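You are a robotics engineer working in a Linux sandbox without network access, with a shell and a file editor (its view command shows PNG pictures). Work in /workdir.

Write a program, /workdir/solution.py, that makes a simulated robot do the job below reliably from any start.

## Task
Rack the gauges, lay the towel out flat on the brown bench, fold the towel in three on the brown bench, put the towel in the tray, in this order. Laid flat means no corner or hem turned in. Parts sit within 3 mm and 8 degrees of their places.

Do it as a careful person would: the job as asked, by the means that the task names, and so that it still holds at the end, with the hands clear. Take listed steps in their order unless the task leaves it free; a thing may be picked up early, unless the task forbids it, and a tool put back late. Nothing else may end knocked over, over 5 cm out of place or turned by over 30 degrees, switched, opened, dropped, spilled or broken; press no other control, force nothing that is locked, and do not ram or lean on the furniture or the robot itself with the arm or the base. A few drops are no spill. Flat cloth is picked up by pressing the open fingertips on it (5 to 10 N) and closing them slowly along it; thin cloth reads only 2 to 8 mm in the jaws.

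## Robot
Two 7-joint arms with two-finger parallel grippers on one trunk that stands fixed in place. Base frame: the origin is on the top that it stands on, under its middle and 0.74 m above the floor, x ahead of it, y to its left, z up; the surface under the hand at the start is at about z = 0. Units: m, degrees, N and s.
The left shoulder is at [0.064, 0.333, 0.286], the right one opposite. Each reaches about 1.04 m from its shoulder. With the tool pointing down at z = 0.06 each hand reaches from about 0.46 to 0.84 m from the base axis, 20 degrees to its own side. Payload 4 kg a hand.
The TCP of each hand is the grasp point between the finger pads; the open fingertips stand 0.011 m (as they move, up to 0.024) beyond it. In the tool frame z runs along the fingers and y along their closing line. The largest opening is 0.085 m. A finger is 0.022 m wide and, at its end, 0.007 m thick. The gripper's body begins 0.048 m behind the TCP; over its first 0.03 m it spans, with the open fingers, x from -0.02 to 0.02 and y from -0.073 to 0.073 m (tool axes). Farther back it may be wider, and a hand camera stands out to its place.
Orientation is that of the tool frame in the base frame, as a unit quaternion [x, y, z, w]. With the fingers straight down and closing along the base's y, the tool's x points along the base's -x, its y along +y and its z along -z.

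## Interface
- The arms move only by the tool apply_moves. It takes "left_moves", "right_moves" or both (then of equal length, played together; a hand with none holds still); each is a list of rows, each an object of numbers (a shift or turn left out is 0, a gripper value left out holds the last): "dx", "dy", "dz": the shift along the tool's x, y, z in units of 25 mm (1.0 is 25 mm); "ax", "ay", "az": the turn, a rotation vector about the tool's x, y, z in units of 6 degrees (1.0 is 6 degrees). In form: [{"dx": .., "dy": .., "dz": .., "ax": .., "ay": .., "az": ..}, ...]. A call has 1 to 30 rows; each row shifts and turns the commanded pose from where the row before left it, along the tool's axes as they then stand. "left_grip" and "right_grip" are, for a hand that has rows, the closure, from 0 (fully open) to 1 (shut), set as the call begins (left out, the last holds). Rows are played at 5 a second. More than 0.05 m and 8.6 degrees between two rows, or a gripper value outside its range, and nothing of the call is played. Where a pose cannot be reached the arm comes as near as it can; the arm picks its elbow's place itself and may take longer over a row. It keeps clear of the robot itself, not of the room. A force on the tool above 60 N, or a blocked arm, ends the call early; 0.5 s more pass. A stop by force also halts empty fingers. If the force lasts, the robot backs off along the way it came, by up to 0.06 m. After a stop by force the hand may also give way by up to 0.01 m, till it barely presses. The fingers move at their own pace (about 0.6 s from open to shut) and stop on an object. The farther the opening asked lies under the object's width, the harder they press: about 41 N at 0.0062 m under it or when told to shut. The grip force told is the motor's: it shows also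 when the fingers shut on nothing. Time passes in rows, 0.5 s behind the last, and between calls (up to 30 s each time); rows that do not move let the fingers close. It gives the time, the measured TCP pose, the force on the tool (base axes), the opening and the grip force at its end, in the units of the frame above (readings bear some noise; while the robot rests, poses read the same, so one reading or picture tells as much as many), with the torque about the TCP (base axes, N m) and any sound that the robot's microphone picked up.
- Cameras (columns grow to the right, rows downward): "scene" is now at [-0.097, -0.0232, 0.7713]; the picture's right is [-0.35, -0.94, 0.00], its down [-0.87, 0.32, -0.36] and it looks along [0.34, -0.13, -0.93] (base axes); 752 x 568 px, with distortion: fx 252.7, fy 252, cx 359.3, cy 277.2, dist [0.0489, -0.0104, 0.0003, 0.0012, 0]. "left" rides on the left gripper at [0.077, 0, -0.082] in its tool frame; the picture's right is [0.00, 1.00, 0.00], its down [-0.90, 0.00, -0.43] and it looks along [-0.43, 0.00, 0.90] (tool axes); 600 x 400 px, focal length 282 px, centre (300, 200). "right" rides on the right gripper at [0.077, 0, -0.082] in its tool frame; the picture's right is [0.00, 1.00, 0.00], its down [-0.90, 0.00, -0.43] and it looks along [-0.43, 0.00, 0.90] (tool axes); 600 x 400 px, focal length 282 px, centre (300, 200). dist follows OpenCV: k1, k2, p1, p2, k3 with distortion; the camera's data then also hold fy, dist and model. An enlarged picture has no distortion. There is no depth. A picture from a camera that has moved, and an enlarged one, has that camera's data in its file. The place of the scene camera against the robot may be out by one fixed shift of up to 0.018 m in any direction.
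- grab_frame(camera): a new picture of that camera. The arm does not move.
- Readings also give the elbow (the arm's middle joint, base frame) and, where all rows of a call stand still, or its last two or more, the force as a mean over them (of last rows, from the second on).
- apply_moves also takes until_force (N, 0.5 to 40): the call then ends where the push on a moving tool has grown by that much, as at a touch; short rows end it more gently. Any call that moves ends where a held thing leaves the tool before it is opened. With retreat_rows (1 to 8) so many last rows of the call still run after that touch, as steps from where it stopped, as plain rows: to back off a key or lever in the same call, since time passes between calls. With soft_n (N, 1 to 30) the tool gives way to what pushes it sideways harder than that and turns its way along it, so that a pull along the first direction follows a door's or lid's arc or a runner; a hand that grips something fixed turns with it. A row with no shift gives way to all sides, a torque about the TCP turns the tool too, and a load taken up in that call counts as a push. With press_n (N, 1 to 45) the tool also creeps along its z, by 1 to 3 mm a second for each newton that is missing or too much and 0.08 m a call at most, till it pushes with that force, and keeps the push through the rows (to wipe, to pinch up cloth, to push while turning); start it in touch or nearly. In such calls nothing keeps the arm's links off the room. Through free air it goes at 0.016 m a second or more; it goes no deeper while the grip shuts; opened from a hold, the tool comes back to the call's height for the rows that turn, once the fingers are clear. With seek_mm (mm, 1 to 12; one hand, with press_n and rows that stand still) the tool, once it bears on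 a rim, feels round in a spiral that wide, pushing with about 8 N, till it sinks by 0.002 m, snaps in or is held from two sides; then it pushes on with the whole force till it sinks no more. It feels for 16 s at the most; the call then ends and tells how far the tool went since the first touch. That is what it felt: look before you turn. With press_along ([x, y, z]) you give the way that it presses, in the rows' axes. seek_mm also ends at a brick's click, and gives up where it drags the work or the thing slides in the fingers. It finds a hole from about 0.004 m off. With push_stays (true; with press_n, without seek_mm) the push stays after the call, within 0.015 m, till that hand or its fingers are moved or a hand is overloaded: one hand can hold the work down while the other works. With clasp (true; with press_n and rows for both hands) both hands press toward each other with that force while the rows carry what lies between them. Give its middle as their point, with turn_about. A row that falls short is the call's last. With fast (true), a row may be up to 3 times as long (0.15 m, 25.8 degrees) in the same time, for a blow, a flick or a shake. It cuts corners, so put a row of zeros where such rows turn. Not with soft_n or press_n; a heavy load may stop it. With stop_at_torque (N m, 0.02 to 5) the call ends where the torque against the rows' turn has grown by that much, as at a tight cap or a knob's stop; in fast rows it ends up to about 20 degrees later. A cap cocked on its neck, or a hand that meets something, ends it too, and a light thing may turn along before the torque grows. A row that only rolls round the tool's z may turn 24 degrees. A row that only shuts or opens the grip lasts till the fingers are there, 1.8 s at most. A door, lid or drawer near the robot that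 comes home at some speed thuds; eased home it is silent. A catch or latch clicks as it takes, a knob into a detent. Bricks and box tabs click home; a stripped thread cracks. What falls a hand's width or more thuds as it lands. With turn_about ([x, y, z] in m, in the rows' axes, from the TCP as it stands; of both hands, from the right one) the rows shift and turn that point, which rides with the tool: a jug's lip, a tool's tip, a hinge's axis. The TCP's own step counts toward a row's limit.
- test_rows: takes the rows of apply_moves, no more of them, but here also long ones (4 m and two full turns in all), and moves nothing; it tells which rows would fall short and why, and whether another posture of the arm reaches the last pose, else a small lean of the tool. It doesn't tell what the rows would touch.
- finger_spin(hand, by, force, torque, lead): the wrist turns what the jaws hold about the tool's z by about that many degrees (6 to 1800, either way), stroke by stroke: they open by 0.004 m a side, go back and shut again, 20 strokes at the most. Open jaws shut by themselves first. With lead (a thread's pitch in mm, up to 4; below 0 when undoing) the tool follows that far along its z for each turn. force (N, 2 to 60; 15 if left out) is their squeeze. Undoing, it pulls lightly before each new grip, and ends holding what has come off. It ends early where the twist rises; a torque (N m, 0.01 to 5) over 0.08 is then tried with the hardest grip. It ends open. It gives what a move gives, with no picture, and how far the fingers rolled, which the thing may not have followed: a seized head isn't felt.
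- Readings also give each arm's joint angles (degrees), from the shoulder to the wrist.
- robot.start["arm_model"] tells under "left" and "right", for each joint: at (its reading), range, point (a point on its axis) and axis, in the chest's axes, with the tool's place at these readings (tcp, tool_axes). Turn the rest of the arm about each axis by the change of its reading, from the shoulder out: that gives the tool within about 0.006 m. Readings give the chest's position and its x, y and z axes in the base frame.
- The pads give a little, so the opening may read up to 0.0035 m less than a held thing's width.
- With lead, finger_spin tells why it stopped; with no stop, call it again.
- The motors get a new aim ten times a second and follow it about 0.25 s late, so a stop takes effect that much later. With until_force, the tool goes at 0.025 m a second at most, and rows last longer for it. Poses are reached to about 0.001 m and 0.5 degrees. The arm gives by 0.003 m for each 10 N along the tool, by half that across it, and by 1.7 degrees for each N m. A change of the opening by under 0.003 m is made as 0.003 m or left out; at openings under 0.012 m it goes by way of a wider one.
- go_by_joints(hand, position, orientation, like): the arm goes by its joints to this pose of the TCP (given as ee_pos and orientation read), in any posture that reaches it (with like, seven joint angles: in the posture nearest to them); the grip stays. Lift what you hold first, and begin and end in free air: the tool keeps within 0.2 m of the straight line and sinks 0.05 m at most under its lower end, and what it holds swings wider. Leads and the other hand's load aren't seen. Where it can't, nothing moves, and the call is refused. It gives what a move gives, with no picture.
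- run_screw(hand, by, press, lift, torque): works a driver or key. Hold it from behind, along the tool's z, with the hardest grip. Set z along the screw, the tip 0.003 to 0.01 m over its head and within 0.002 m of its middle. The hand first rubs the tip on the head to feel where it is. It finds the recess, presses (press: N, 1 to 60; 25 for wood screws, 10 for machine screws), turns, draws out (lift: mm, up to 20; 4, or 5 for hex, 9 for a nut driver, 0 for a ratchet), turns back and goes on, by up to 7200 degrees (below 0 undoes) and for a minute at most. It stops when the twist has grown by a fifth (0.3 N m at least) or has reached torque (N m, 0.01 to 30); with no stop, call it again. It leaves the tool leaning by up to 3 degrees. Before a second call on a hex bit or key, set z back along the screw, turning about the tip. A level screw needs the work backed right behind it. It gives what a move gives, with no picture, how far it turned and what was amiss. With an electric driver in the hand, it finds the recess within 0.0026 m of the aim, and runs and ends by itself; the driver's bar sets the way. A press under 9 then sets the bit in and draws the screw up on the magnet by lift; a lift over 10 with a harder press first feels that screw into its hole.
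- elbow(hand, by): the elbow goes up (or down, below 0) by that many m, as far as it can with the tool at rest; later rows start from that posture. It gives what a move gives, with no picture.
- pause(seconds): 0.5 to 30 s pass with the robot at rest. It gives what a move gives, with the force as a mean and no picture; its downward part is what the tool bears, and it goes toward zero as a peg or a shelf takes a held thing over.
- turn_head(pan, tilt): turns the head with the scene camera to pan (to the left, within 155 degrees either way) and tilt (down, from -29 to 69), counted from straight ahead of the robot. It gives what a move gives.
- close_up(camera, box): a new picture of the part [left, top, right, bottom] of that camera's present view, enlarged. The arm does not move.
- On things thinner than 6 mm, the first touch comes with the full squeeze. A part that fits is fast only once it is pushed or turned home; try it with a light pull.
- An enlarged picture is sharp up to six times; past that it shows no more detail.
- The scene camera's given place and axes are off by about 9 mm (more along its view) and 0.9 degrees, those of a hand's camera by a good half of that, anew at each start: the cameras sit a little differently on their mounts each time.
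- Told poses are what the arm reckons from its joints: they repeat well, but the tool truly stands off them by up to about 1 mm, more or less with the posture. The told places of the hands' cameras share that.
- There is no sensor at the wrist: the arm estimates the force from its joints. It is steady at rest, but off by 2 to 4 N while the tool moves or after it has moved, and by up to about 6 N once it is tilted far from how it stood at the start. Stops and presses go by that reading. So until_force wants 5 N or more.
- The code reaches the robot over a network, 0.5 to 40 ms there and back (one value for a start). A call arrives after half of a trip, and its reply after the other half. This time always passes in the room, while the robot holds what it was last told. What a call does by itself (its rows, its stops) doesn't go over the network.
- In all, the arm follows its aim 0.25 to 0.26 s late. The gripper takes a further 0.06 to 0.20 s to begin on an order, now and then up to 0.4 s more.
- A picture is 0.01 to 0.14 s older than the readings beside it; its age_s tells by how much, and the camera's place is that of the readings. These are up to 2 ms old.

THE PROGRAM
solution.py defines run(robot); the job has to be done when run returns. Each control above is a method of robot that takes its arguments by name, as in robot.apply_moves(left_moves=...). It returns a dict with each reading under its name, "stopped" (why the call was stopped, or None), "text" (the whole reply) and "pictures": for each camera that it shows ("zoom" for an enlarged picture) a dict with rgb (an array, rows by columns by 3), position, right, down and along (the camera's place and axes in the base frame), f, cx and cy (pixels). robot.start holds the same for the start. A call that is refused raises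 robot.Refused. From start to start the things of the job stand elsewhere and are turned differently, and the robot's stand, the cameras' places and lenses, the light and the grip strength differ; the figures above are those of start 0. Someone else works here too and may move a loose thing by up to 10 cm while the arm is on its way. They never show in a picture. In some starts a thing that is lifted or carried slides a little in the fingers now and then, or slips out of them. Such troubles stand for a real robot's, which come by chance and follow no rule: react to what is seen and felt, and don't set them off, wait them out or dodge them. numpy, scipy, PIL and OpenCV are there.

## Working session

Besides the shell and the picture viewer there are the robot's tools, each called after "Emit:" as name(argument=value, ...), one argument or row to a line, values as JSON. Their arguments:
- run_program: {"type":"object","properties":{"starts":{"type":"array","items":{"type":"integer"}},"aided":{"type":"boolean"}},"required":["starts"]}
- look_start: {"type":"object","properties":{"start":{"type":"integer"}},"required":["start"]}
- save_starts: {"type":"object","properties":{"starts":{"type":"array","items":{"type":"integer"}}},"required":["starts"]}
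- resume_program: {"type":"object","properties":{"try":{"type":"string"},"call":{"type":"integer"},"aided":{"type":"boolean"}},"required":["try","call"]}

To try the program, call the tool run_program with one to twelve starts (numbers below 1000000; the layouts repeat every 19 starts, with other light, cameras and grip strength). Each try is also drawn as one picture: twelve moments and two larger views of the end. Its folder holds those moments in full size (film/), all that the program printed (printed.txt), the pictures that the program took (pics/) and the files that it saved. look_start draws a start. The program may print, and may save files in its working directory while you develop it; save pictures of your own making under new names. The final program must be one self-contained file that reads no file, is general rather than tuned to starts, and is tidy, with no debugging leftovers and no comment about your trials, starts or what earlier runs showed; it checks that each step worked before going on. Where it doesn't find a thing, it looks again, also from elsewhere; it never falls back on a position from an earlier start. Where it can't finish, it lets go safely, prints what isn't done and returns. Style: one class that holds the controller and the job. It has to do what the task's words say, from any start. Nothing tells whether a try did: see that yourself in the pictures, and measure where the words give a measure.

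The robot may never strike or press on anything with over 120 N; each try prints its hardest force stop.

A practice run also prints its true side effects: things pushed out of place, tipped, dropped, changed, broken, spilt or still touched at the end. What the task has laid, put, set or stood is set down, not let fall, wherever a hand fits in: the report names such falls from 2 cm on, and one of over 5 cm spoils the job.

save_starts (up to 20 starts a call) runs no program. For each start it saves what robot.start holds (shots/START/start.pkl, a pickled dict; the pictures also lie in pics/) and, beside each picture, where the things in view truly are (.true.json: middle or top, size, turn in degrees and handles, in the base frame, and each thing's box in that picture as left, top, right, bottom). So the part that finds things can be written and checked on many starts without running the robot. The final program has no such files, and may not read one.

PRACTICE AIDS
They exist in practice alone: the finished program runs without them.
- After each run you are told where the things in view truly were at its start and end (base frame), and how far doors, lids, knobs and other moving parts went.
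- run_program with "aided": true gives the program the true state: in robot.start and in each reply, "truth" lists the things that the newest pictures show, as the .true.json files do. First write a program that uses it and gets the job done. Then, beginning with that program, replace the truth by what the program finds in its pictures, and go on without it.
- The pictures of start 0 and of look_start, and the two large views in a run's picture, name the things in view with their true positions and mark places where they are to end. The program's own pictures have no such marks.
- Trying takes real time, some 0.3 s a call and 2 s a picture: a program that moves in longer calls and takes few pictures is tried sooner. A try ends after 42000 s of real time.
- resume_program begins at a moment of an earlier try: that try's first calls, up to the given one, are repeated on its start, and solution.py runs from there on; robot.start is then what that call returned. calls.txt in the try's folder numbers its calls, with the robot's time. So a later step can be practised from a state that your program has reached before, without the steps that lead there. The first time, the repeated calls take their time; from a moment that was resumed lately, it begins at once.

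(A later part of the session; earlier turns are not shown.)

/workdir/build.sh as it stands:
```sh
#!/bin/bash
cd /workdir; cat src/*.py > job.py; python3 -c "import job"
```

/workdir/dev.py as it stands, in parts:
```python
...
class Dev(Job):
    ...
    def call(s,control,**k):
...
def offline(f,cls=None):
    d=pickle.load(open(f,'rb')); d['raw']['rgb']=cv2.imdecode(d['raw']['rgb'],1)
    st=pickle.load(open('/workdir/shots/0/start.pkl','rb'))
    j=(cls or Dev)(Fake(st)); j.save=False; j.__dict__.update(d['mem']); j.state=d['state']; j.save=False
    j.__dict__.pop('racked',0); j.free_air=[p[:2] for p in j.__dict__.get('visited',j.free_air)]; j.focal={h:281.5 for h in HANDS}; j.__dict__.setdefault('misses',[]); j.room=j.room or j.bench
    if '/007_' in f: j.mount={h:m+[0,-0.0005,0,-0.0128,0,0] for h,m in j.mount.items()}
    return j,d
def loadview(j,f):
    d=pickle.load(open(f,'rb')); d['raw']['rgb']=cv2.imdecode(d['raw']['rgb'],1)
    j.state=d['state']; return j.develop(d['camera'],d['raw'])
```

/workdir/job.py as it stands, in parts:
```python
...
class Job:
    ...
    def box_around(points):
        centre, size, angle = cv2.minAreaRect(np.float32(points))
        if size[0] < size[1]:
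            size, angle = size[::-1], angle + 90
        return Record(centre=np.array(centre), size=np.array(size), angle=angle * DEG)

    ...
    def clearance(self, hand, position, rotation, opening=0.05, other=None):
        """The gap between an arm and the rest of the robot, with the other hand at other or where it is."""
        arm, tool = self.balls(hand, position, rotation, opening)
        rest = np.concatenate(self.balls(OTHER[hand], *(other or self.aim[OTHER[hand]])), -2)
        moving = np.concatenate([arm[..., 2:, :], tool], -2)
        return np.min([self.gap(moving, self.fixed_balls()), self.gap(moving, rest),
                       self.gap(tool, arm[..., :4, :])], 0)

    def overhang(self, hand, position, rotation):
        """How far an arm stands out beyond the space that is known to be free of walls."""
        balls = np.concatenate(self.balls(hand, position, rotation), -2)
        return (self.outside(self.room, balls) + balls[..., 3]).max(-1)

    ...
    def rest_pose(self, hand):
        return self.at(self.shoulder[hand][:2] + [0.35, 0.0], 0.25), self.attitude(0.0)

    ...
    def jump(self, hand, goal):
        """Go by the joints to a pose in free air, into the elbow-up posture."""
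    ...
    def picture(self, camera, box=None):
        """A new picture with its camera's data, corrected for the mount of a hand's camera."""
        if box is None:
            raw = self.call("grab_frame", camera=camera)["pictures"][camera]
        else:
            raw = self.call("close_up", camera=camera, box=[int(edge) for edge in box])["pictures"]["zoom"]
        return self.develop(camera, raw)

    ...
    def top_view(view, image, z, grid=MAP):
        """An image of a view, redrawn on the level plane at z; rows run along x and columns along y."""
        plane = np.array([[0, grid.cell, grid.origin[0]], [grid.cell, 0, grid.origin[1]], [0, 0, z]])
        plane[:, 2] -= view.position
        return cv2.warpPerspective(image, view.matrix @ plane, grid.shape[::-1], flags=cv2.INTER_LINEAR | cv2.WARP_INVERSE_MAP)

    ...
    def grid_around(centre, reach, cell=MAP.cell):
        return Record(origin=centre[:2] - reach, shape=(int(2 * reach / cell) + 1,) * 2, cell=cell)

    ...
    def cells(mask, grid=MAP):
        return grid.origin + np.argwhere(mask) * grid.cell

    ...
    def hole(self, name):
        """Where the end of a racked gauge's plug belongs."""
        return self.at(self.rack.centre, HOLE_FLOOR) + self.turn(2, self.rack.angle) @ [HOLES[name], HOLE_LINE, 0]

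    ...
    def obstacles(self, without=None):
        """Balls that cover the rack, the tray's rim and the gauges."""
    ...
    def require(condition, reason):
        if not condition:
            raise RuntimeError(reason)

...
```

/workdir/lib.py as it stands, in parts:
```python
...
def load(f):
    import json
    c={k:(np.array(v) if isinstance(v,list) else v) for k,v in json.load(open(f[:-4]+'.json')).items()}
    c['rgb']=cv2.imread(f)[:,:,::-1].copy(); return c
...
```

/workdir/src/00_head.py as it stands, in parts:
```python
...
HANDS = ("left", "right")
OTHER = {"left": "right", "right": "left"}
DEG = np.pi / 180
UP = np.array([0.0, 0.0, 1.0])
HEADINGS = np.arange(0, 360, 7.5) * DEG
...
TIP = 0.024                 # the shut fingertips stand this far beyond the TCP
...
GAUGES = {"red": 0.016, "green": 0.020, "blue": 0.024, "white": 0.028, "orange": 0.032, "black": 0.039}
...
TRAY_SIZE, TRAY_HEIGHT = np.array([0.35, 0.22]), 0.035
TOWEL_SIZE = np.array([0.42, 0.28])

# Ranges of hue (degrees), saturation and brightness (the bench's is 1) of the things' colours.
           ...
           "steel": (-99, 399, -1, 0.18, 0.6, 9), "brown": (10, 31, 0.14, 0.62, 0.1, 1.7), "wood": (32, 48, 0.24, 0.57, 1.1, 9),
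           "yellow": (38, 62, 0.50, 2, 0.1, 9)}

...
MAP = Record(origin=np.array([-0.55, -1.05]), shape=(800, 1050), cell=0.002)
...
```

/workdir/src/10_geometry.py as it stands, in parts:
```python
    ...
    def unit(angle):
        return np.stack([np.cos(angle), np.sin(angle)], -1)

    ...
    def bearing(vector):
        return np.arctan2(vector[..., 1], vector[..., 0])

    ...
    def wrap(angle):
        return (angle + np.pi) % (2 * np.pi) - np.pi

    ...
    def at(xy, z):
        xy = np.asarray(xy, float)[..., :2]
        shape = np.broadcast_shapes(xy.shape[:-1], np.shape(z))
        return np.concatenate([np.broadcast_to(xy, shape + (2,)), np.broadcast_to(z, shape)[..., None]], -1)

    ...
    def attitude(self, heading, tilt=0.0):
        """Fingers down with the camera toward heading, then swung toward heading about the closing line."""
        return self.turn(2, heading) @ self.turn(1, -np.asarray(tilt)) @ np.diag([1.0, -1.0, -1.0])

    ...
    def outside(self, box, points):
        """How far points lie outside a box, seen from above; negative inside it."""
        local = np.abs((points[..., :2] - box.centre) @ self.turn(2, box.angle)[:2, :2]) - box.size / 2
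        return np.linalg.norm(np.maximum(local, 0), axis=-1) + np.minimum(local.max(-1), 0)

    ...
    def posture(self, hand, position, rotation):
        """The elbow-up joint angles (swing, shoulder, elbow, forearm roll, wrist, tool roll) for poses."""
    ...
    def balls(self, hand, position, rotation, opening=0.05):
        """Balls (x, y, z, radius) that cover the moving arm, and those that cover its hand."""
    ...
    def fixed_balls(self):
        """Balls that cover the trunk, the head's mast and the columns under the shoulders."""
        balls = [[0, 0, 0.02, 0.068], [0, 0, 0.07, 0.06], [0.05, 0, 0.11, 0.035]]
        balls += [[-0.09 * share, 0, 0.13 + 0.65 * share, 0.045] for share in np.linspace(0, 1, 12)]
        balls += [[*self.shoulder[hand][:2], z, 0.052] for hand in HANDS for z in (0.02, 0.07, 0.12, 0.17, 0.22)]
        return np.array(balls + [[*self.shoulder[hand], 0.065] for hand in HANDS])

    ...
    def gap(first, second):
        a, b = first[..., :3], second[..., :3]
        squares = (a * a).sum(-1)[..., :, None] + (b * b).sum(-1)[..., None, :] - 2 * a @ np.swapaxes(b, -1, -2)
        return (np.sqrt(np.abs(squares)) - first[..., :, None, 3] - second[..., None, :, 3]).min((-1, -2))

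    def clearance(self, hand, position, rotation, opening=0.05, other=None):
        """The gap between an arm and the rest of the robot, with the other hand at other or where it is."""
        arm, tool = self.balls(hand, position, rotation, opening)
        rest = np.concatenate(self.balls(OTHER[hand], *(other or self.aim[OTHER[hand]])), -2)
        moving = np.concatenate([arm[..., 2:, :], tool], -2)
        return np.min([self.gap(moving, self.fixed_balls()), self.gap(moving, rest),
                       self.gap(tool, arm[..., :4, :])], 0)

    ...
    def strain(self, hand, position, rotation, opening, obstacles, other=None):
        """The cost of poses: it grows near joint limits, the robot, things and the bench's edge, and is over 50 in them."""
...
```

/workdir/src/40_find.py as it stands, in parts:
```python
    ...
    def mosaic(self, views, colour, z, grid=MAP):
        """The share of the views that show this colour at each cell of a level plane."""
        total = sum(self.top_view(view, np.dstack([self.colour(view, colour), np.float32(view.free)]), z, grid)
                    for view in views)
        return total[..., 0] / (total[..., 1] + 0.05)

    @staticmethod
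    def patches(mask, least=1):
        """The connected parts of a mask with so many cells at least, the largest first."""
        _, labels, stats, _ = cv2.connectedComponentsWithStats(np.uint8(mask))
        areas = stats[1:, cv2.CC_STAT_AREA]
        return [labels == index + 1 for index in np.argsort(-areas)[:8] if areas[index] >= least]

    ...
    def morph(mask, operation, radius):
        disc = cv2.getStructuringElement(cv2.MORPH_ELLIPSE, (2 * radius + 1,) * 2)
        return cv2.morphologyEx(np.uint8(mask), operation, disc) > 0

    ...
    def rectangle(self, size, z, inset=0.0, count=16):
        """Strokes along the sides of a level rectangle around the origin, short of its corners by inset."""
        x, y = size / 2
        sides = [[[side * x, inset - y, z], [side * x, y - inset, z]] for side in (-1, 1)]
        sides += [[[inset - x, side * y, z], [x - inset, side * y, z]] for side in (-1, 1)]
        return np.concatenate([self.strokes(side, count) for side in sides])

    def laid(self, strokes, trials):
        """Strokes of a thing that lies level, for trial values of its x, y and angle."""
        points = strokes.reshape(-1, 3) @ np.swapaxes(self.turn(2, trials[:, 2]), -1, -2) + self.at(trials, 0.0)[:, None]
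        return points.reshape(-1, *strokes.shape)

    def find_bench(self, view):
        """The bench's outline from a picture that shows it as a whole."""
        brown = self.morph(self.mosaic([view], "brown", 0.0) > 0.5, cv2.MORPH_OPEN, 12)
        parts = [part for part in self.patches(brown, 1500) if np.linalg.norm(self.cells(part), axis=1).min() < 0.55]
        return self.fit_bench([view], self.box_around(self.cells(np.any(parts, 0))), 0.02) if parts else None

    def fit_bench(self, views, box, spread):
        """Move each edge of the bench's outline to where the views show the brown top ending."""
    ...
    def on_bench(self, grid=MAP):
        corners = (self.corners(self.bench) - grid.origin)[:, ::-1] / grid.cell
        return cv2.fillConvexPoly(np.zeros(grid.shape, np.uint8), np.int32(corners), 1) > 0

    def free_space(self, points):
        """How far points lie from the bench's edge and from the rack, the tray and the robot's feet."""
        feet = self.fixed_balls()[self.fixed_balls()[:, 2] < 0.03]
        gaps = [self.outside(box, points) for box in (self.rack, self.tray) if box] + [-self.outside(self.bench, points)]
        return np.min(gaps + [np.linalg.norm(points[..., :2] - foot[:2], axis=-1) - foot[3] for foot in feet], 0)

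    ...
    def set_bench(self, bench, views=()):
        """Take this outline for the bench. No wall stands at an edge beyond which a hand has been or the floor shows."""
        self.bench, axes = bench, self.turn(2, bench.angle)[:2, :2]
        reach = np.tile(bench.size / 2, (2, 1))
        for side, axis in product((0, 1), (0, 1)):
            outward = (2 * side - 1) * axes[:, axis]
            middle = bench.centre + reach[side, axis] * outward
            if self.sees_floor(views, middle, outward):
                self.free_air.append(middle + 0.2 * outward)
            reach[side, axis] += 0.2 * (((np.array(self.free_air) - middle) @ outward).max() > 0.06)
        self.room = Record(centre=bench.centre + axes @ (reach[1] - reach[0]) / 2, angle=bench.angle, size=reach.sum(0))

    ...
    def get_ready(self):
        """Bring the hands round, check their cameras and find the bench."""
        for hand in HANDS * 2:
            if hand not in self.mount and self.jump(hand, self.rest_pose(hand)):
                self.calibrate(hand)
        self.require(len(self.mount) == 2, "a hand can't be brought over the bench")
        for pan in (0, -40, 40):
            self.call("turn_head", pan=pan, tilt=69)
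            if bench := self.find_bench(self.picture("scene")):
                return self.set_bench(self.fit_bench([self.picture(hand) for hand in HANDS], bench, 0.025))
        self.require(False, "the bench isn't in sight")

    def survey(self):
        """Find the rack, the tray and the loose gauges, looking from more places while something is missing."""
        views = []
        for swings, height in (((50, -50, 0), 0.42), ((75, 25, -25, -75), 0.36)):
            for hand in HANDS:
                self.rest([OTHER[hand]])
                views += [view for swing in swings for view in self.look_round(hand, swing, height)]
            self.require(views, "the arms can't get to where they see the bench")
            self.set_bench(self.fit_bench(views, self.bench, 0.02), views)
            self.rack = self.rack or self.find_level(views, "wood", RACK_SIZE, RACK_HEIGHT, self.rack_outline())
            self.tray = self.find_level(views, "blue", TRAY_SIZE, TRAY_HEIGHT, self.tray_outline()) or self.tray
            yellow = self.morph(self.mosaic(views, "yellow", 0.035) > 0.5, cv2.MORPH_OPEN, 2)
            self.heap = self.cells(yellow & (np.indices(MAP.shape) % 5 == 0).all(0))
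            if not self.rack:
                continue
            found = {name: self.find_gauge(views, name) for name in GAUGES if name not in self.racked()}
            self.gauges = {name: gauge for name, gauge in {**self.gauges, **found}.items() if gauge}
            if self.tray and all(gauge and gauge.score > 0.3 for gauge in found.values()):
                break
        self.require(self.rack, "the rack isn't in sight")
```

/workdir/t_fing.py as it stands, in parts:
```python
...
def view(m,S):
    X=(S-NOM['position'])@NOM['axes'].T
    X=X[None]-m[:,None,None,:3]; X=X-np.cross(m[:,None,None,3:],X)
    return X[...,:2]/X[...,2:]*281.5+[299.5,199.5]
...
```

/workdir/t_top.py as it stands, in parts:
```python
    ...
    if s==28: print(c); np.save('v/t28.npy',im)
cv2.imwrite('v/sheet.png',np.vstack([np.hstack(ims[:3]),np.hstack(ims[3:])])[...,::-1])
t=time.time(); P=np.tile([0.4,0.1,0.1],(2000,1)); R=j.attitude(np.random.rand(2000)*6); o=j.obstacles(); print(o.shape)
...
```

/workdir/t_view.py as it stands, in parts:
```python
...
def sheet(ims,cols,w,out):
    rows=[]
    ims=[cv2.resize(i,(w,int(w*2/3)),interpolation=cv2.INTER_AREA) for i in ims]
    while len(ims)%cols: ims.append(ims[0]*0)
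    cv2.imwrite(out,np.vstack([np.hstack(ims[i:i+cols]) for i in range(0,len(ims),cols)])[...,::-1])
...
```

```bash
cd /workdir && python3 - <<'E'
s=open('src/40_find.py').read()
a=s.index("        for pan in (0, -40, 40):"); b=s.index("    def survey(")
s=s[:a]+'''        views = [self.picture(hand) for hand in HANDS]
        for hand in HANDS:
            self.jump(hand, (self.aim[hand][0], self.attitude(0.0, 35 * DEG)))
            views.append(self.picture(hand))
        for pan in (0, -40, 40):
            self.call("turn_head", pan=pan, tilt=69)
            if bench := self.find_bench(self.picture("scene")):
                return self.set_bench(self.fit_bench(views, bench, 0.025), views)
        self.require(False, "the bench isn't in sight")

'''+s[b:]
open('src/40_find.py','w').write(s)
E
cat > src/70_towel_plan.py <<'E'

    # ------------------------------------------------------------------ planning moves with the towel

    def plan_hand(self, hand, grip, other):
        """The cheapest attitudes of a hand along a grip's way: the cost, the turn chosen and the poses.

        A grip has the fingertips' points, a direction in the cloth at each of them, and the costs of the
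        turns by which the closing line may differ from that direction."""
        turns = np.array(list(grip.turns))
        tilt, side = LEANS.T
        rotations = self.attitude(grip.angles[:, None, None] + turns[:, None] + np.pi / 2, tilt) @ self.turn(0, side)
        positions = grip.points[:, None, None] - TIP * rotations[..., 2]
        if grip.held:
            positions[0], rotations[0] = self.aim[hand]
        other = tuple(part[:, None, None] for part in other) if other[0].ndim > 1 else other
        cost = self.strain(hand, positions, rotations, 0.02, self.obstacles(), other) + 0.4 * (tilt ** 2 + side ** 2)
        cost[0] = 0 if grip.held else cost[0] + 50 * (side != 0) + 4 * tilt ** 4 + np.array(list(grip.turns.values()))[:, None]
        joints, total, choices = self.posture(hand, positions, rotations), cost[0], []
        for key in range(1, len(cost)):
            change = np.abs(joints[key][:, :, None] - joints[key - 1][:, None]).max(-1)
            options = total[:, None] + 0.25 * change ** 2 + 50 * (change > 1.9)
            choices.append(options.argmin(-1))
            total = options.min(-1) + cost[key]
        turn, lean = np.unravel_index(total.argmin(), total.shape)
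        leans = [lean]
        for choice in choices[::-1]:
            leans.insert(0, choice[turn, leans[0]])
        chosen = np.arange(len(cost)), turn, leans
        return Record(cost=total.min(), turn=turns[turn], poses=(positions[chosen], rotations[chosen]), grip=grip)

    def plan_grips(self, grips, orders=None, limit=50):
        """The cost and the hands' plans for one grip or two, for the best way of sharing them out."""
        best = np.inf, None
        for hands in orders or permutations(HANDS, len(grips)):
            shares = dict(zip(hands, grips))
            if any(np.linalg.norm(grip.points - self.shoulder[hand], axis=1).max() > 0.93 for hand, grip in shares.items()):
                continue
            poses = {hand: self.rest_pose(hand) for hand in HANDS}
            for hand, grip in shares.items():
                outward = self.bearing(self.shoulder[hand] - grip.points)
                poses[hand] = grip.points + TIP * UP, self.attitude(outward + np.pi, 15 * DEG)
            plans = {}
            for hand in (hands + hands[:-1]):
                plans[hand] = self.plan_hand(hand, shares[hand], poses[OTHER[hand]])
                poses[hand] = plans[hand].poses
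            cost = sum(plan.cost for plan in plans.values())
            if cost < min(best[0], limit):
                best = cost, plans
        return best

    def box_fits(self, centres, angles, size):
        """How much room is left round rectangles of this size on the bench."""
        outline = self.laid(self.rectangle(size, 0.0, count=10), np.c_[centres, angles]).reshape(len(centres), -1, 3)
        within = np.min([self.outside(Record(centre=0, angle=0.0, size=size), np.einsum(
            "ni,nij->nj", foot[:2] - centres, self.turn(2, angles)[:, :2, :2])) for foot in self.feet()], 0)
        return np.minimum(self.free_space(outline).min(1), within)

    def places_for(self, size):
        """Rectangles of this size that fit on the bench, the handiest first; their angles run over a full turn."""
        centres = self.cells(self.on_bench() & (np.indices(MAP.shape) % 8 == 0).all(0))
        centres = centres[(self.free_space(centres) > size.min() / 2) & (centres[:, 0] > 0.15) & (np.abs(centres[:, 1]) < 0.5)]
        angles = np.tile(self.bench.angle + HEADINGS[::2], len(centres))
        centres = np.repeat(centres, len(HEADINGS[::2]), 0)
        room = self.box_fits(centres, angles, size) if len(centres) else np.zeros(0)
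        corners = self.laid(self.rectangle(size, 0.0, count=1), np.c_[centres, angles])[:, :2].reshape(-1, 4, 3)
        reach = np.array([np.linalg.norm(corners[..., :2] - self.shoulder[hand][:2], axis=-1) for hand in HANDS])
        cost = (60 * (np.maximum(0, np.abs(reach - 0.48) - 0.15) ** 2).sum((0, 2))
                + 30 * np.maximum(0, 0.2 - corners[..., 0]).sum(1) + 60 * np.maximum(0, 0.03 - room))
        return [Record(centre=centres[index], angle=angles[index], size=size, cost=cost[index], room=room[index])
                for index in np.argsort(cost) if room[index] > 0.006]

    def fold_grips(self, box, reach):
        """The grips that take the hem at the back end of a box forward, so that it comes to lie reach farther on."""
        along, across = self.unit(box.angle), self.unit(box.angle + np.pi / 2)
        way = reach - PINCH - 2 * INSET
        arc = np.array([[0, 0], [0.15, 0.4], [0.6, 0.45], [1, 0.1]]) * way
        grips = []
        for side in (-1, 1):
            start = box.centre + (INSET - box.size[0] / 2) * along + side * (box.size[1] / 2 - INSET) * across
            slant = -side * 35 * DEG
            grips.append(Record(points=self.at(start + arc[:, :1] * along, arc[:, 1] + 0.002), angles=np.full(4, box.angle),
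                                turns={0.0: 0, np.pi: 0, slant: 0.7, slant + np.pi: 0.7}, held=False))
        return grips

    def plan_folds(self, box):
        """The cost of folding the towel in three where it lies as this box."""
        ends = [Record(**{**vars(box), "angle": box.angle + turn}) for turn in (0, np.pi)]
        first = self.plan_grips(self.fold_grips(ends[0], 2 * box.size[0] / 3))[0]
        return first + (self.plan_grips(self.fold_grips(ends[1], 2 * box.size[0] / 3))[0] if first < np.inf else 0)

    def find_homes(self, count=40):
        """Places where the towel can lie flat and be folded, the best first."""
        homes = [box for box in self.places_for(TOWEL_SIZE) if 0 <= self.wrap(box.angle - self.bench.angle + 0.1) < np.pi]
        homes = [Record(**{**vars(box), "cost": self.plan_folds(box) + 100 * max(0, 0.025 - box.room)}) for box in homes[:count]]
        return sorted([box for box in homes if box.cost < 30], key=lambda box: box.cost)
E
python3 - <<'E'
s=open('/workdir/src/00_head.py').read()
s=s.replace("TOWEL_SIZE = np.array([0.42, 0.28])\n","""TOWEL_SIZE, STRIPE = np.array([0.42, 0.28]), 0.076     # the first white stripe begins this far from a short hem

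# Handling cloth.
PINCH, INSET = 0.036, 0.018     # the opening before a pinch, and how far inside the hems it is made
RUN_UP = 0.08                   # a hanging towel's end is dragged this far as it is laid
LEANS = np.array([(tilt, side) for tilt in (0, -15, 15, -30, 30, -45, 45) for side in (0, -17, 17, -34, 34)]) * DEG
""")
open('/workdir/src/00_head.py','w').write(s)
s=open('/workdir/src/40_find.py').read()
s=s.replace("        feet = self.fixed_balls()[self.fixed_balls()[:, 2] < 0.03]\n","").replace("for foot in feet], 0)","for foot in self.feet()], 0)")
open('/workdir/src/40_find.py','w').write(s)
s=open('/workdir/src/10_geometry.py').read()
s=s.replace("    @staticmethod\n    def gap(","    def feet(self):\n        return self.fixed_balls()[self.fixed_balls()[:, 2] < 0.03]\n\n    @staticmethod\n    def gap(")
s=s.replace("rest = np.concatenate(self.balls(OTHER[hand], *(other or self.aim[OTHER[hand]])), -2)","rest = np.concatenate(self.balls(OTHER[hand], *(other or self.aim[OTHER[hand]])), -2)")
open('/workdir/src/10_geometry.py','w').write(s)
E
./build.sh; cat > t_home.py <<'E'
from dev import *
import glob
def scene(s):
    fs=sorted(glob.glob(f'runs/009_start{s}/v*.pkl')); j,d=offline(fs[12])
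    j.gauges={n:Record(base=j.hole(n),axis=UP) for n in GAUGES}
    if s!=35: j.free_air.append(np.array([0.8,0.0]) if s!=29 else np.array([0.7,-0.3]))
    j.note=lambda *a:None; j.set_bench(j.bench)
    return j
if __name__=='__main__':
  for s in map(int,sys.argv[1:]):
    j=scene(s); t=time.time(); P=j.places_for(TOWEL_SIZE); t1=time.time(); H=j.find_homes()
    print(s,s%19,'tray',j.tray.centre,len(P),len(H),round(t1-t,1),round(time.time()-t1,1))
    for b in H[:4]: print('    ',b.centre,round(j.wrap(b.angle)/DEG),round(b.cost,1),round(b.room,3))
E
python3 t_home.py 19 20 21 22 25 26 27 28 29 35
```

```text
19 0 tray [0.2657 0.1135] 4 0 0.1 0.7
20 1 tray [0.1929 0.5483] 138 27 0.2 12.9
     [0.314 0.166] 90 0.4 0.036
     [0.298 0.166] 90 0.4 0.036
     [0.314 0.15 ] 90 0.4 0.031
     [0.298 0.15 ] 90 0.5 0.031
21 2 tray [0.2072 0.5691] 234 19 0.3 11.7
     [0.314 0.166] 90 0.4 0.043
     [0.298 0.166] 90 0.4 0.043
     [0.314 0.15 ] 90 0.4 0.027
     [0.298 0.15 ] 90 0.5 0.027
22 3 tray [0.1726 0.5659] 80 6 0.2 9.8
     [0.282 0.182] 90 3.1 0.013
     [0.266 0.182] 90 3.5 0.013
     [0.266 0.134] -165 5.4 0.014
     [0.234 0.198] -150 5.4 0.009
25 6 tray [0.2843 0.0928] 0 0 0.1 0.1
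26 7 tray [0.2943 0.1508] 12 3 0.1 1.4
     [ 0.25  -0.202] 150 4.7 0.011
     [ 0.266 -0.17 ] 165 6.8 0.016
     [ 0.25 -0.17] 165 7.9 0.008
27 8 tray [0.2967 0.5205] 102 23 0.1 9.9
     [0.346 0.15 ] 90 0.5 0.025
     [0.33 0.15] 90 0.8 0.022
     [0.362 0.15 ] 90 0.9 0.022
     [0.314 0.15 ] 90 1.1 0.018
28 9 tray [0.2799 0.1114] 0 0 0.1 0.1
29 10 tray [0.5635 0.2445] 220 40 0.2 12.0
     [0.314 0.022] 120 18.3 0.024
     [0.314 0.038] 120 18.6 0.024
     [0.362 0.038] 135 18.8 0.028
     [0.346 0.022] 135 18.8 0.03
35 16 tray [ 0.1679 -0.5747] 1462 40 0.5 9.6
     [ 0.426 -0.01 ] 89 0.2 0.036
     [0.426 0.006] 89 0.2 0.036
     [ 0.426 -0.026] 89 0.2 0.036
     [0.426 0.022] 89 0.2 0.035
```

```bash
cd /workdir && cat > t_home2.py <<'E'
from t_home import *
def show(j,plans):
    for h,p in plans.items():
        P,R=p.poses; o=plans[OTHER[h]].poses if OTHER[h] in plans else j.rest_pose(OTHER[h])
        print(h,round(p.cost,2),'turn',round(p.turn/DEG))
        for k in range(len(P)): print('   ',P[k].round(3),R[k][:,2].round(2),(j.posture(h,P[k],R[k])/DEG).round(),'clr %.3f'%j.clearance(h,P,R,0.02,o)[k],'ovh %.3f'%j.overhang(h,P,R)[k])
if __name__=='__main__':
  for s,c,a in ((20,[.314,.166],90),(29,[.346,.022],135)):
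    j=scene(s); print(j.bench,j.room)
    for t in (0,np.pi):
        b=Record(centre=np.array(c),angle=a*DEG+t,size=TOWEL_SIZE); show(j,j.plan_grips(j.fold_grips(b,0.28))[1])
E
python3 t_home2.py
```

```text
namespace(centre=array([0.1481, 0.1258]), size=array([1.4014, 0.7482]), angle=1.5724398820974768) namespace(centre=array([0.2481, 0.1259]), angle=1.5724398820974768, size=array([1.4014, 0.9482]))
left 0.04 turn 0
    [ 0.436 -0.026  0.026] [ 0.  0. -1.] [-43.  47.  91.   0.  42. 137.] clr 0.028 ovh -0.221
    [0.436 0.005 0.109] [ 0.  0. -1.] [-41.  37.  92.   0.  50. 139.] clr 0.028 ovh -0.221
    [0.436 0.099 0.12 ] [ 0.  0. -1.] [-32.  31. 103.   0.  46. 148.] clr 0.028 ovh -0.221
    [0.436 0.182 0.047] [ 0.  0. -1.] [-21.  36. 114.   0.  30. 159.] clr 0.028 ovh -0.221
right 0.07 turn 180
    [ 0.192 -0.026  0.026] [ 0.  0. -1.] [ 67.  34. 128.   0.  18.  67.] clr 0.028 ovh -0.229
    [0.192 0.005 0.109] [ 0.  0. -1.] [ 68.  24. 119.   0.  37.  68.] clr 0.028 ovh -0.220
    [0.192 0.099 0.12 ] [ 0.  0. -1.] [ 73.  31. 102.   0.  47.  73.] clr 0.028 ovh -0.228
    [0.192 0.182 0.047] [ 0.  0. -1.] [76. 46. 88.  0. 46. 76.] clr 0.028 ovh -0.242
right 0.26 turn 0
    [0.198 0.358 0.025] [-0.26  0.   -0.97] [72. 78. 21. 14. 86. 71.] clr 0.035 ovh -0.254
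    [0.198 0.327 0.108] [-0.26  0.   -0.97] [72. 65. 35. 14. 85. 70.] clr 0.028 ovh -0.253
    [0.198 0.233 0.119] [-0.26  0.   -0.97] [69. 50. 66. 15. 70. 63.] clr 0.025 ovh -0.243
    [0.192 0.15  0.047] [ 0.  0. -1.] [75. 43. 95.  0. 42. 75.] clr 0.056 ovh -0.239
left 0.04 turn 0
    [0.436 0.358 0.026] [ 0.  0. -1.] [  4.  37. 120.   0.  24.   4.] clr 0.044 ovh -0.178
    [0.436 0.327 0.109] [ 0.  0. -1.] [ -0.  26. 116.   0.  38.  -0.] clr 0.028 ovh -0.178
    [0.436 0.233 0.12 ] [ 0.  0. -1.] [-14.  25. 113.   0.  41. -14.] clr 0.025 ovh -0.178
    [0.436 0.15  0.047] [ 0.  0. -1.] [-26.  37. 112.   0.  32. -26.] clr 0.057 ovh -0.178
namespace(centre=array([0.3321, 0.0963]), size=array([1.4353, 0.605 ]), angle=0.7900514381911165) namespace(centre=array([0.4031, 0.026 ]), angle=0.7900514381911165, size=array([1.4353, 0.805 ]))
left 8.01 turn 0
    [ 0.572 -0.023  0.025] [-0.18 -0.18 -0.97] [-28.  62.  59. -16.  65. 115.] clr 0.093 ovh 0.049
    [ 0.551 -0.01   0.108] [-0.21  0.21 -0.96] [-36.  64.  37.   3.  95.  99.] clr 0.072 ovh 0.045
    [0.486 0.048 0.115] [-0.24  0.55 -0.8 ] [-42.  64.  45.  15. 104.  88.] clr 0.048 ovh 0.045
    [0.43  0.11  0.043] [-0.4   0.4  -0.83] [-35.  59.  71.   6.  83.  98.] clr 0.072 ovh 0.049
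right 0.16 turn 0
    [ 0.395 -0.2    0.026] [ 0.  0. -1.] [ 21.  36. 123.   0.  22. 156.] clr 0.093 ovh -0.184
    [ 0.373 -0.178  0.109] [ 0.  0. -1.] [ 26.  23. 121.   0.  36. 161.] clr 0.072 ovh -0.197
    [ 0.312 -0.117  0.119] [-0.21  0.21 -0.96] [ 25.  24. 121.  23.  44. 142.] clr 0.048 ovh -0.198
    [ 0.253 -0.058  0.046] [-0.21  0.21 -0.96] [ 39.  33. 128.  40.  27. 136.] clr 0.072 ovh -0.209
right 0.11 turn 0
    [0.128 0.076 0.025] [-0.18 -0.18 -0.97] [ 75.  45. 100.  10.  48.  22.] clr 0.035 ovh -0.108
    [0.146 0.049 0.109] [ 0.  0. -1.] [ 77.  27. 114.   0.  39.  32.] clr 0.054 ovh -0.139
    [ 0.212 -0.017  0.12 ] [ 0.  0. -1.] [ 64.  22. 120.   0.  38.  19.] clr 0.079 ovh -0.196
    [ 0.271 -0.076  0.047] [ 0.  0. -1.] [ 50.  31. 128.   0.  22.   5.] clr 0.062 ovh -0.207
left 10.55 turn 0
    [0.301 0.248 0.025] [-0.18 -0.18 -0.97] [ -5.  34. 134. -29.  24. -22.] clr 0.079 ovh 0.077
    [0.332 0.216 0.104] [-0.55  0.24 -0.8 ] [-23.  42.  99.   0.  76. -64.] clr 0.093 ovh 0.064
    [0.394 0.146 0.115] [-0.4   0.4  -0.83] [-34.  47.  83.   6.  84. -81.] clr 0.079 ovh 0.057
    [0.449 0.084 0.042] [-0.24  0.55 -0.8 ] [-42.  63.  65.  14.  87. -97.] clr 0.062 ovh 0.046
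```

```bash
cd /workdir && cat > src/60_towel_sight.py <<'E'

    # ------------------------------------------------------------------ seeing the towel

    def towel_shape(self, views, centre, reach=0.45, z=0.003):
        """The towel's outline (anticlockwise, a point each millimetre) as the views show it on a level, or None."""
        grid = self.grid_around(centre, reach, 0.001)
        places = self.cells(np.ones(grid.shape), grid).reshape(*grid.shape, 2)
        off_rack = self.outside(self.rack, places) > 0.015
        yellow = self.mosaic(views, "yellow", z, grid)
        white = self.mosaic(views, "steel", z, grid) * (self.outside(self.bench, places) < -0.004) * off_rack
        cloth = np.maximum(yellow, self.mosaic(views, "pale", z, grid) * off_rack) + white
        near = cv2.distanceTransform(np.uint8(~self.morph(yellow > 0.6, cv2.MORPH_OPEN, 3)), cv2.DIST_L2, 3) < 22
        parts = self.patches(self.morph(self.morph((cloth > 0.55) & near, cv2.MORPH_CLOSE, 2), cv2.MORPH_OPEN, 1), 1000)
        if not parts:
            return None
        rim = max(cv2.findContours(np.uint8(parts[0].T), cv2.RETR_EXTERNAL, cv2.CHAIN_APPROX_NONE)[0], key=len)[::-1, 0]
        smooth = ndimage.gaussian_filter1d(rim.astype(float), 1.2, axis=0, mode="wrap")
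        lengths = np.cumsum(np.linalg.norm(smooth - np.roll(smooth, 1, 0), axis=1))
        line = np.array([np.interp(np.arange(lengths[-1]), lengths, column, period=lengths[-1]) for column in smooth.T]).T
        inward = self.unit(self.bearing(np.roll(line, -3, 0) - np.roll(line, 3, 0)) + np.pi / 2)
        seen = np.float32(np.max([self.top_view(view, view.free, z, grid) for view in views], 0))
        outline = grid.origin + line * grid.cell
        return Record(outline=outline, box=self.box_around(outline), area=cv2.contourArea(np.float32(outline)),
                      cells=places[::10, ::10][parts[0][::10, ::10]],
                      white=ndimage.map_coordinates(white, (line + 5 * inward).T, order=1) > 0.45,
                      seen=ndimage.map_coordinates(seen, (line - 5 * inward).T, order=1) > 0.5)

    def find_corners(self, shape):
        """The towel's own corners in its outline, the surest first, each with the directions of its two hems.

        They are sharp right angles, and a white stripe meets the long hem at a known distance from them."""
        line = shape.outline
        ends = [(np.roll(line, -side * 7, 0), np.roll(line, -side * 32, 0)) for side in (1, -1)]
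        hems = np.array([self.bearing(far - near) for near, far in ends])
        angle = (hems[1] - hems[0]) % (2 * np.pi)
        offsets = np.array([((near - line) * self.unit(hem + np.pi / 2)).sum(1) for (near, _), hem in zip(ends, hems)])
        scores = np.exp(-((angle - np.pi / 2) / (28 * DEG)) ** 2 - (offsets ** 2).sum(0) / 0.004 ** 2)
        corners = []
        for index in np.flatnonzero((scores == ndimage.maximum_filter1d(scores, 61, mode="wrap")) & (scores > 0.15)):
            sides = (index + np.outer((1, -1), np.arange(120))) % len(line)
            stripes = 0.001 * np.c_[shape.white[sides], [True, True]].argmax(1)
            marked = np.abs(stripes - STRIPE + 0.003) < 0.011
            trust = 0.1 if stripes.min() < STRIPE - 0.025 else 1.0 if marked.any() else 0.45
            if shape.seen[sides[:, :25]].all():
                tip = line[index] + np.linalg.solve(self.unit(hems[:, index] + np.pi / 2), offsets[:, index])
                corners.append(Record(tip=tip, hems=hems[:, index], inward=hems[0, index] + angle[index] / 2, index=index,
                                      long=marked.argmax() if marked.sum() == 1 else None, score=scores[index] * trust,
                                      stripes=stripes))
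        return sorted(corners, key=lambda corner: -corner.score)
E
python3 - <<'E'
s=open('/workdir/src/00_head.py').read()
s=s.replace('''"yellow": (38, 62, 0.50, 2, 0.1, 9)}''','''"yellow": (38, 62, 0.50, 2, 0.1, 9), "pale": (36, 70, 0.17, 2, 0.1, 9)}''')
open('/workdir/src/00_head.py','w').write(s)
s=open('/workdir/src/40_find.py').read()
s=s.replace('''            reach[side, axis] += 0.2 * (((np.array(self.free_air) - middle) @ outward).max() > 0.06)
''','''            reach[side, axis] += max(0.2 * (((np.array(self.free_air) - middle) @ outward).max() > 0.06),
                                     ((self.feet()[:, :2] - middle) @ outward).max() + 0.08)
''')
open('/workdir/src/40_find.py','w').write(s)
E
./build.sh; cat > t_corner.py <<'E'
from dev import *
import glob
def draw(j,vs,c,z=0.003,size=500,reach=0.28,txt=''):
    sh=j.towel_shape(vs,c,z=z)
    if sh: c=sh.box.centre
    g=j.grid_around(c,reach,2*reach/size)
    T=[j.top_view(v,np.dstack([v.rgb*v.free[...,None],v.free]).astype(np.float32),z,g) for v in vs]; S=sum(T)
    im=np.uint8(S[...,:3]/np.maximum(S[...,3:],1e-3))[:size,:size][::-1,::-1].copy()
    px=lambda p:tuple(np.int32((size-1-(p-g.origin)[::-1]/g.cell)))
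    if sh:
        for p in sh.outline[::6]: cv2.circle(im,px(p),0,(0,0,0),-1)
        for k in j.find_corners(sh):
            for n,h in enumerate(k.hems): cv2.line(im,px(k.tip),px(k.tip+0.03*j.unit(h)),(255,0,0) if k.long==n else (0,0,255),1)
            cv2.putText(im,'%.2f %d/%d'%(k.score,*(k.stripes*1000)),tuple(np.clip(px(k.tip-0.015*j.unit(k.inward)),12,[size-95,size-4])),0,.45,(0,255,255),1,cv2.LINE_AA)
        txt+=' %.3fx%.3f a%.2f'%(*sh.box.size,sh.area/TOWEL_SIZE.prod())
    cv2.putText(im,txt,(3,16),0,.55,(255,0,255),2)
    return im
def grid(ims,cols,out='v/sheet.png'):
    while len(ims)%cols: ims.append(ims[0]*0)
    cv2.imwrite(out,np.vstack([np.hstack(ims[i:i+cols]) for i in range(0,len(ims),cols)])[...,::-1])
if __name__=='__main__':
    ims=[]
    for s in (19,20,21,22,26,27,28):
        fs=sorted(glob.glob(f'runs/009_start{s}/v*.pkl'))[-4:]; fs=[f for f in fs if pickle.load(open(f,'rb'))['who'].startswith('run')]
        j,d=offline(fs[-1]); vs=[loadview(j,f) for f in fs]; t=time.time()
        ims.append(draw(j,vs,j.heap.mean(0),size=375,reach=0.22,txt=f'{s} {len(vs)}')); print(time.time()-t)
    grid(ims,4)
E
python3 t_corner.py
```

```text
0.3526456356048584
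0.28734779357910156
0.2835679054260254
0.2784442901611328
0.2806124687194824
0.2794313430786133
0.28005266189575195
```

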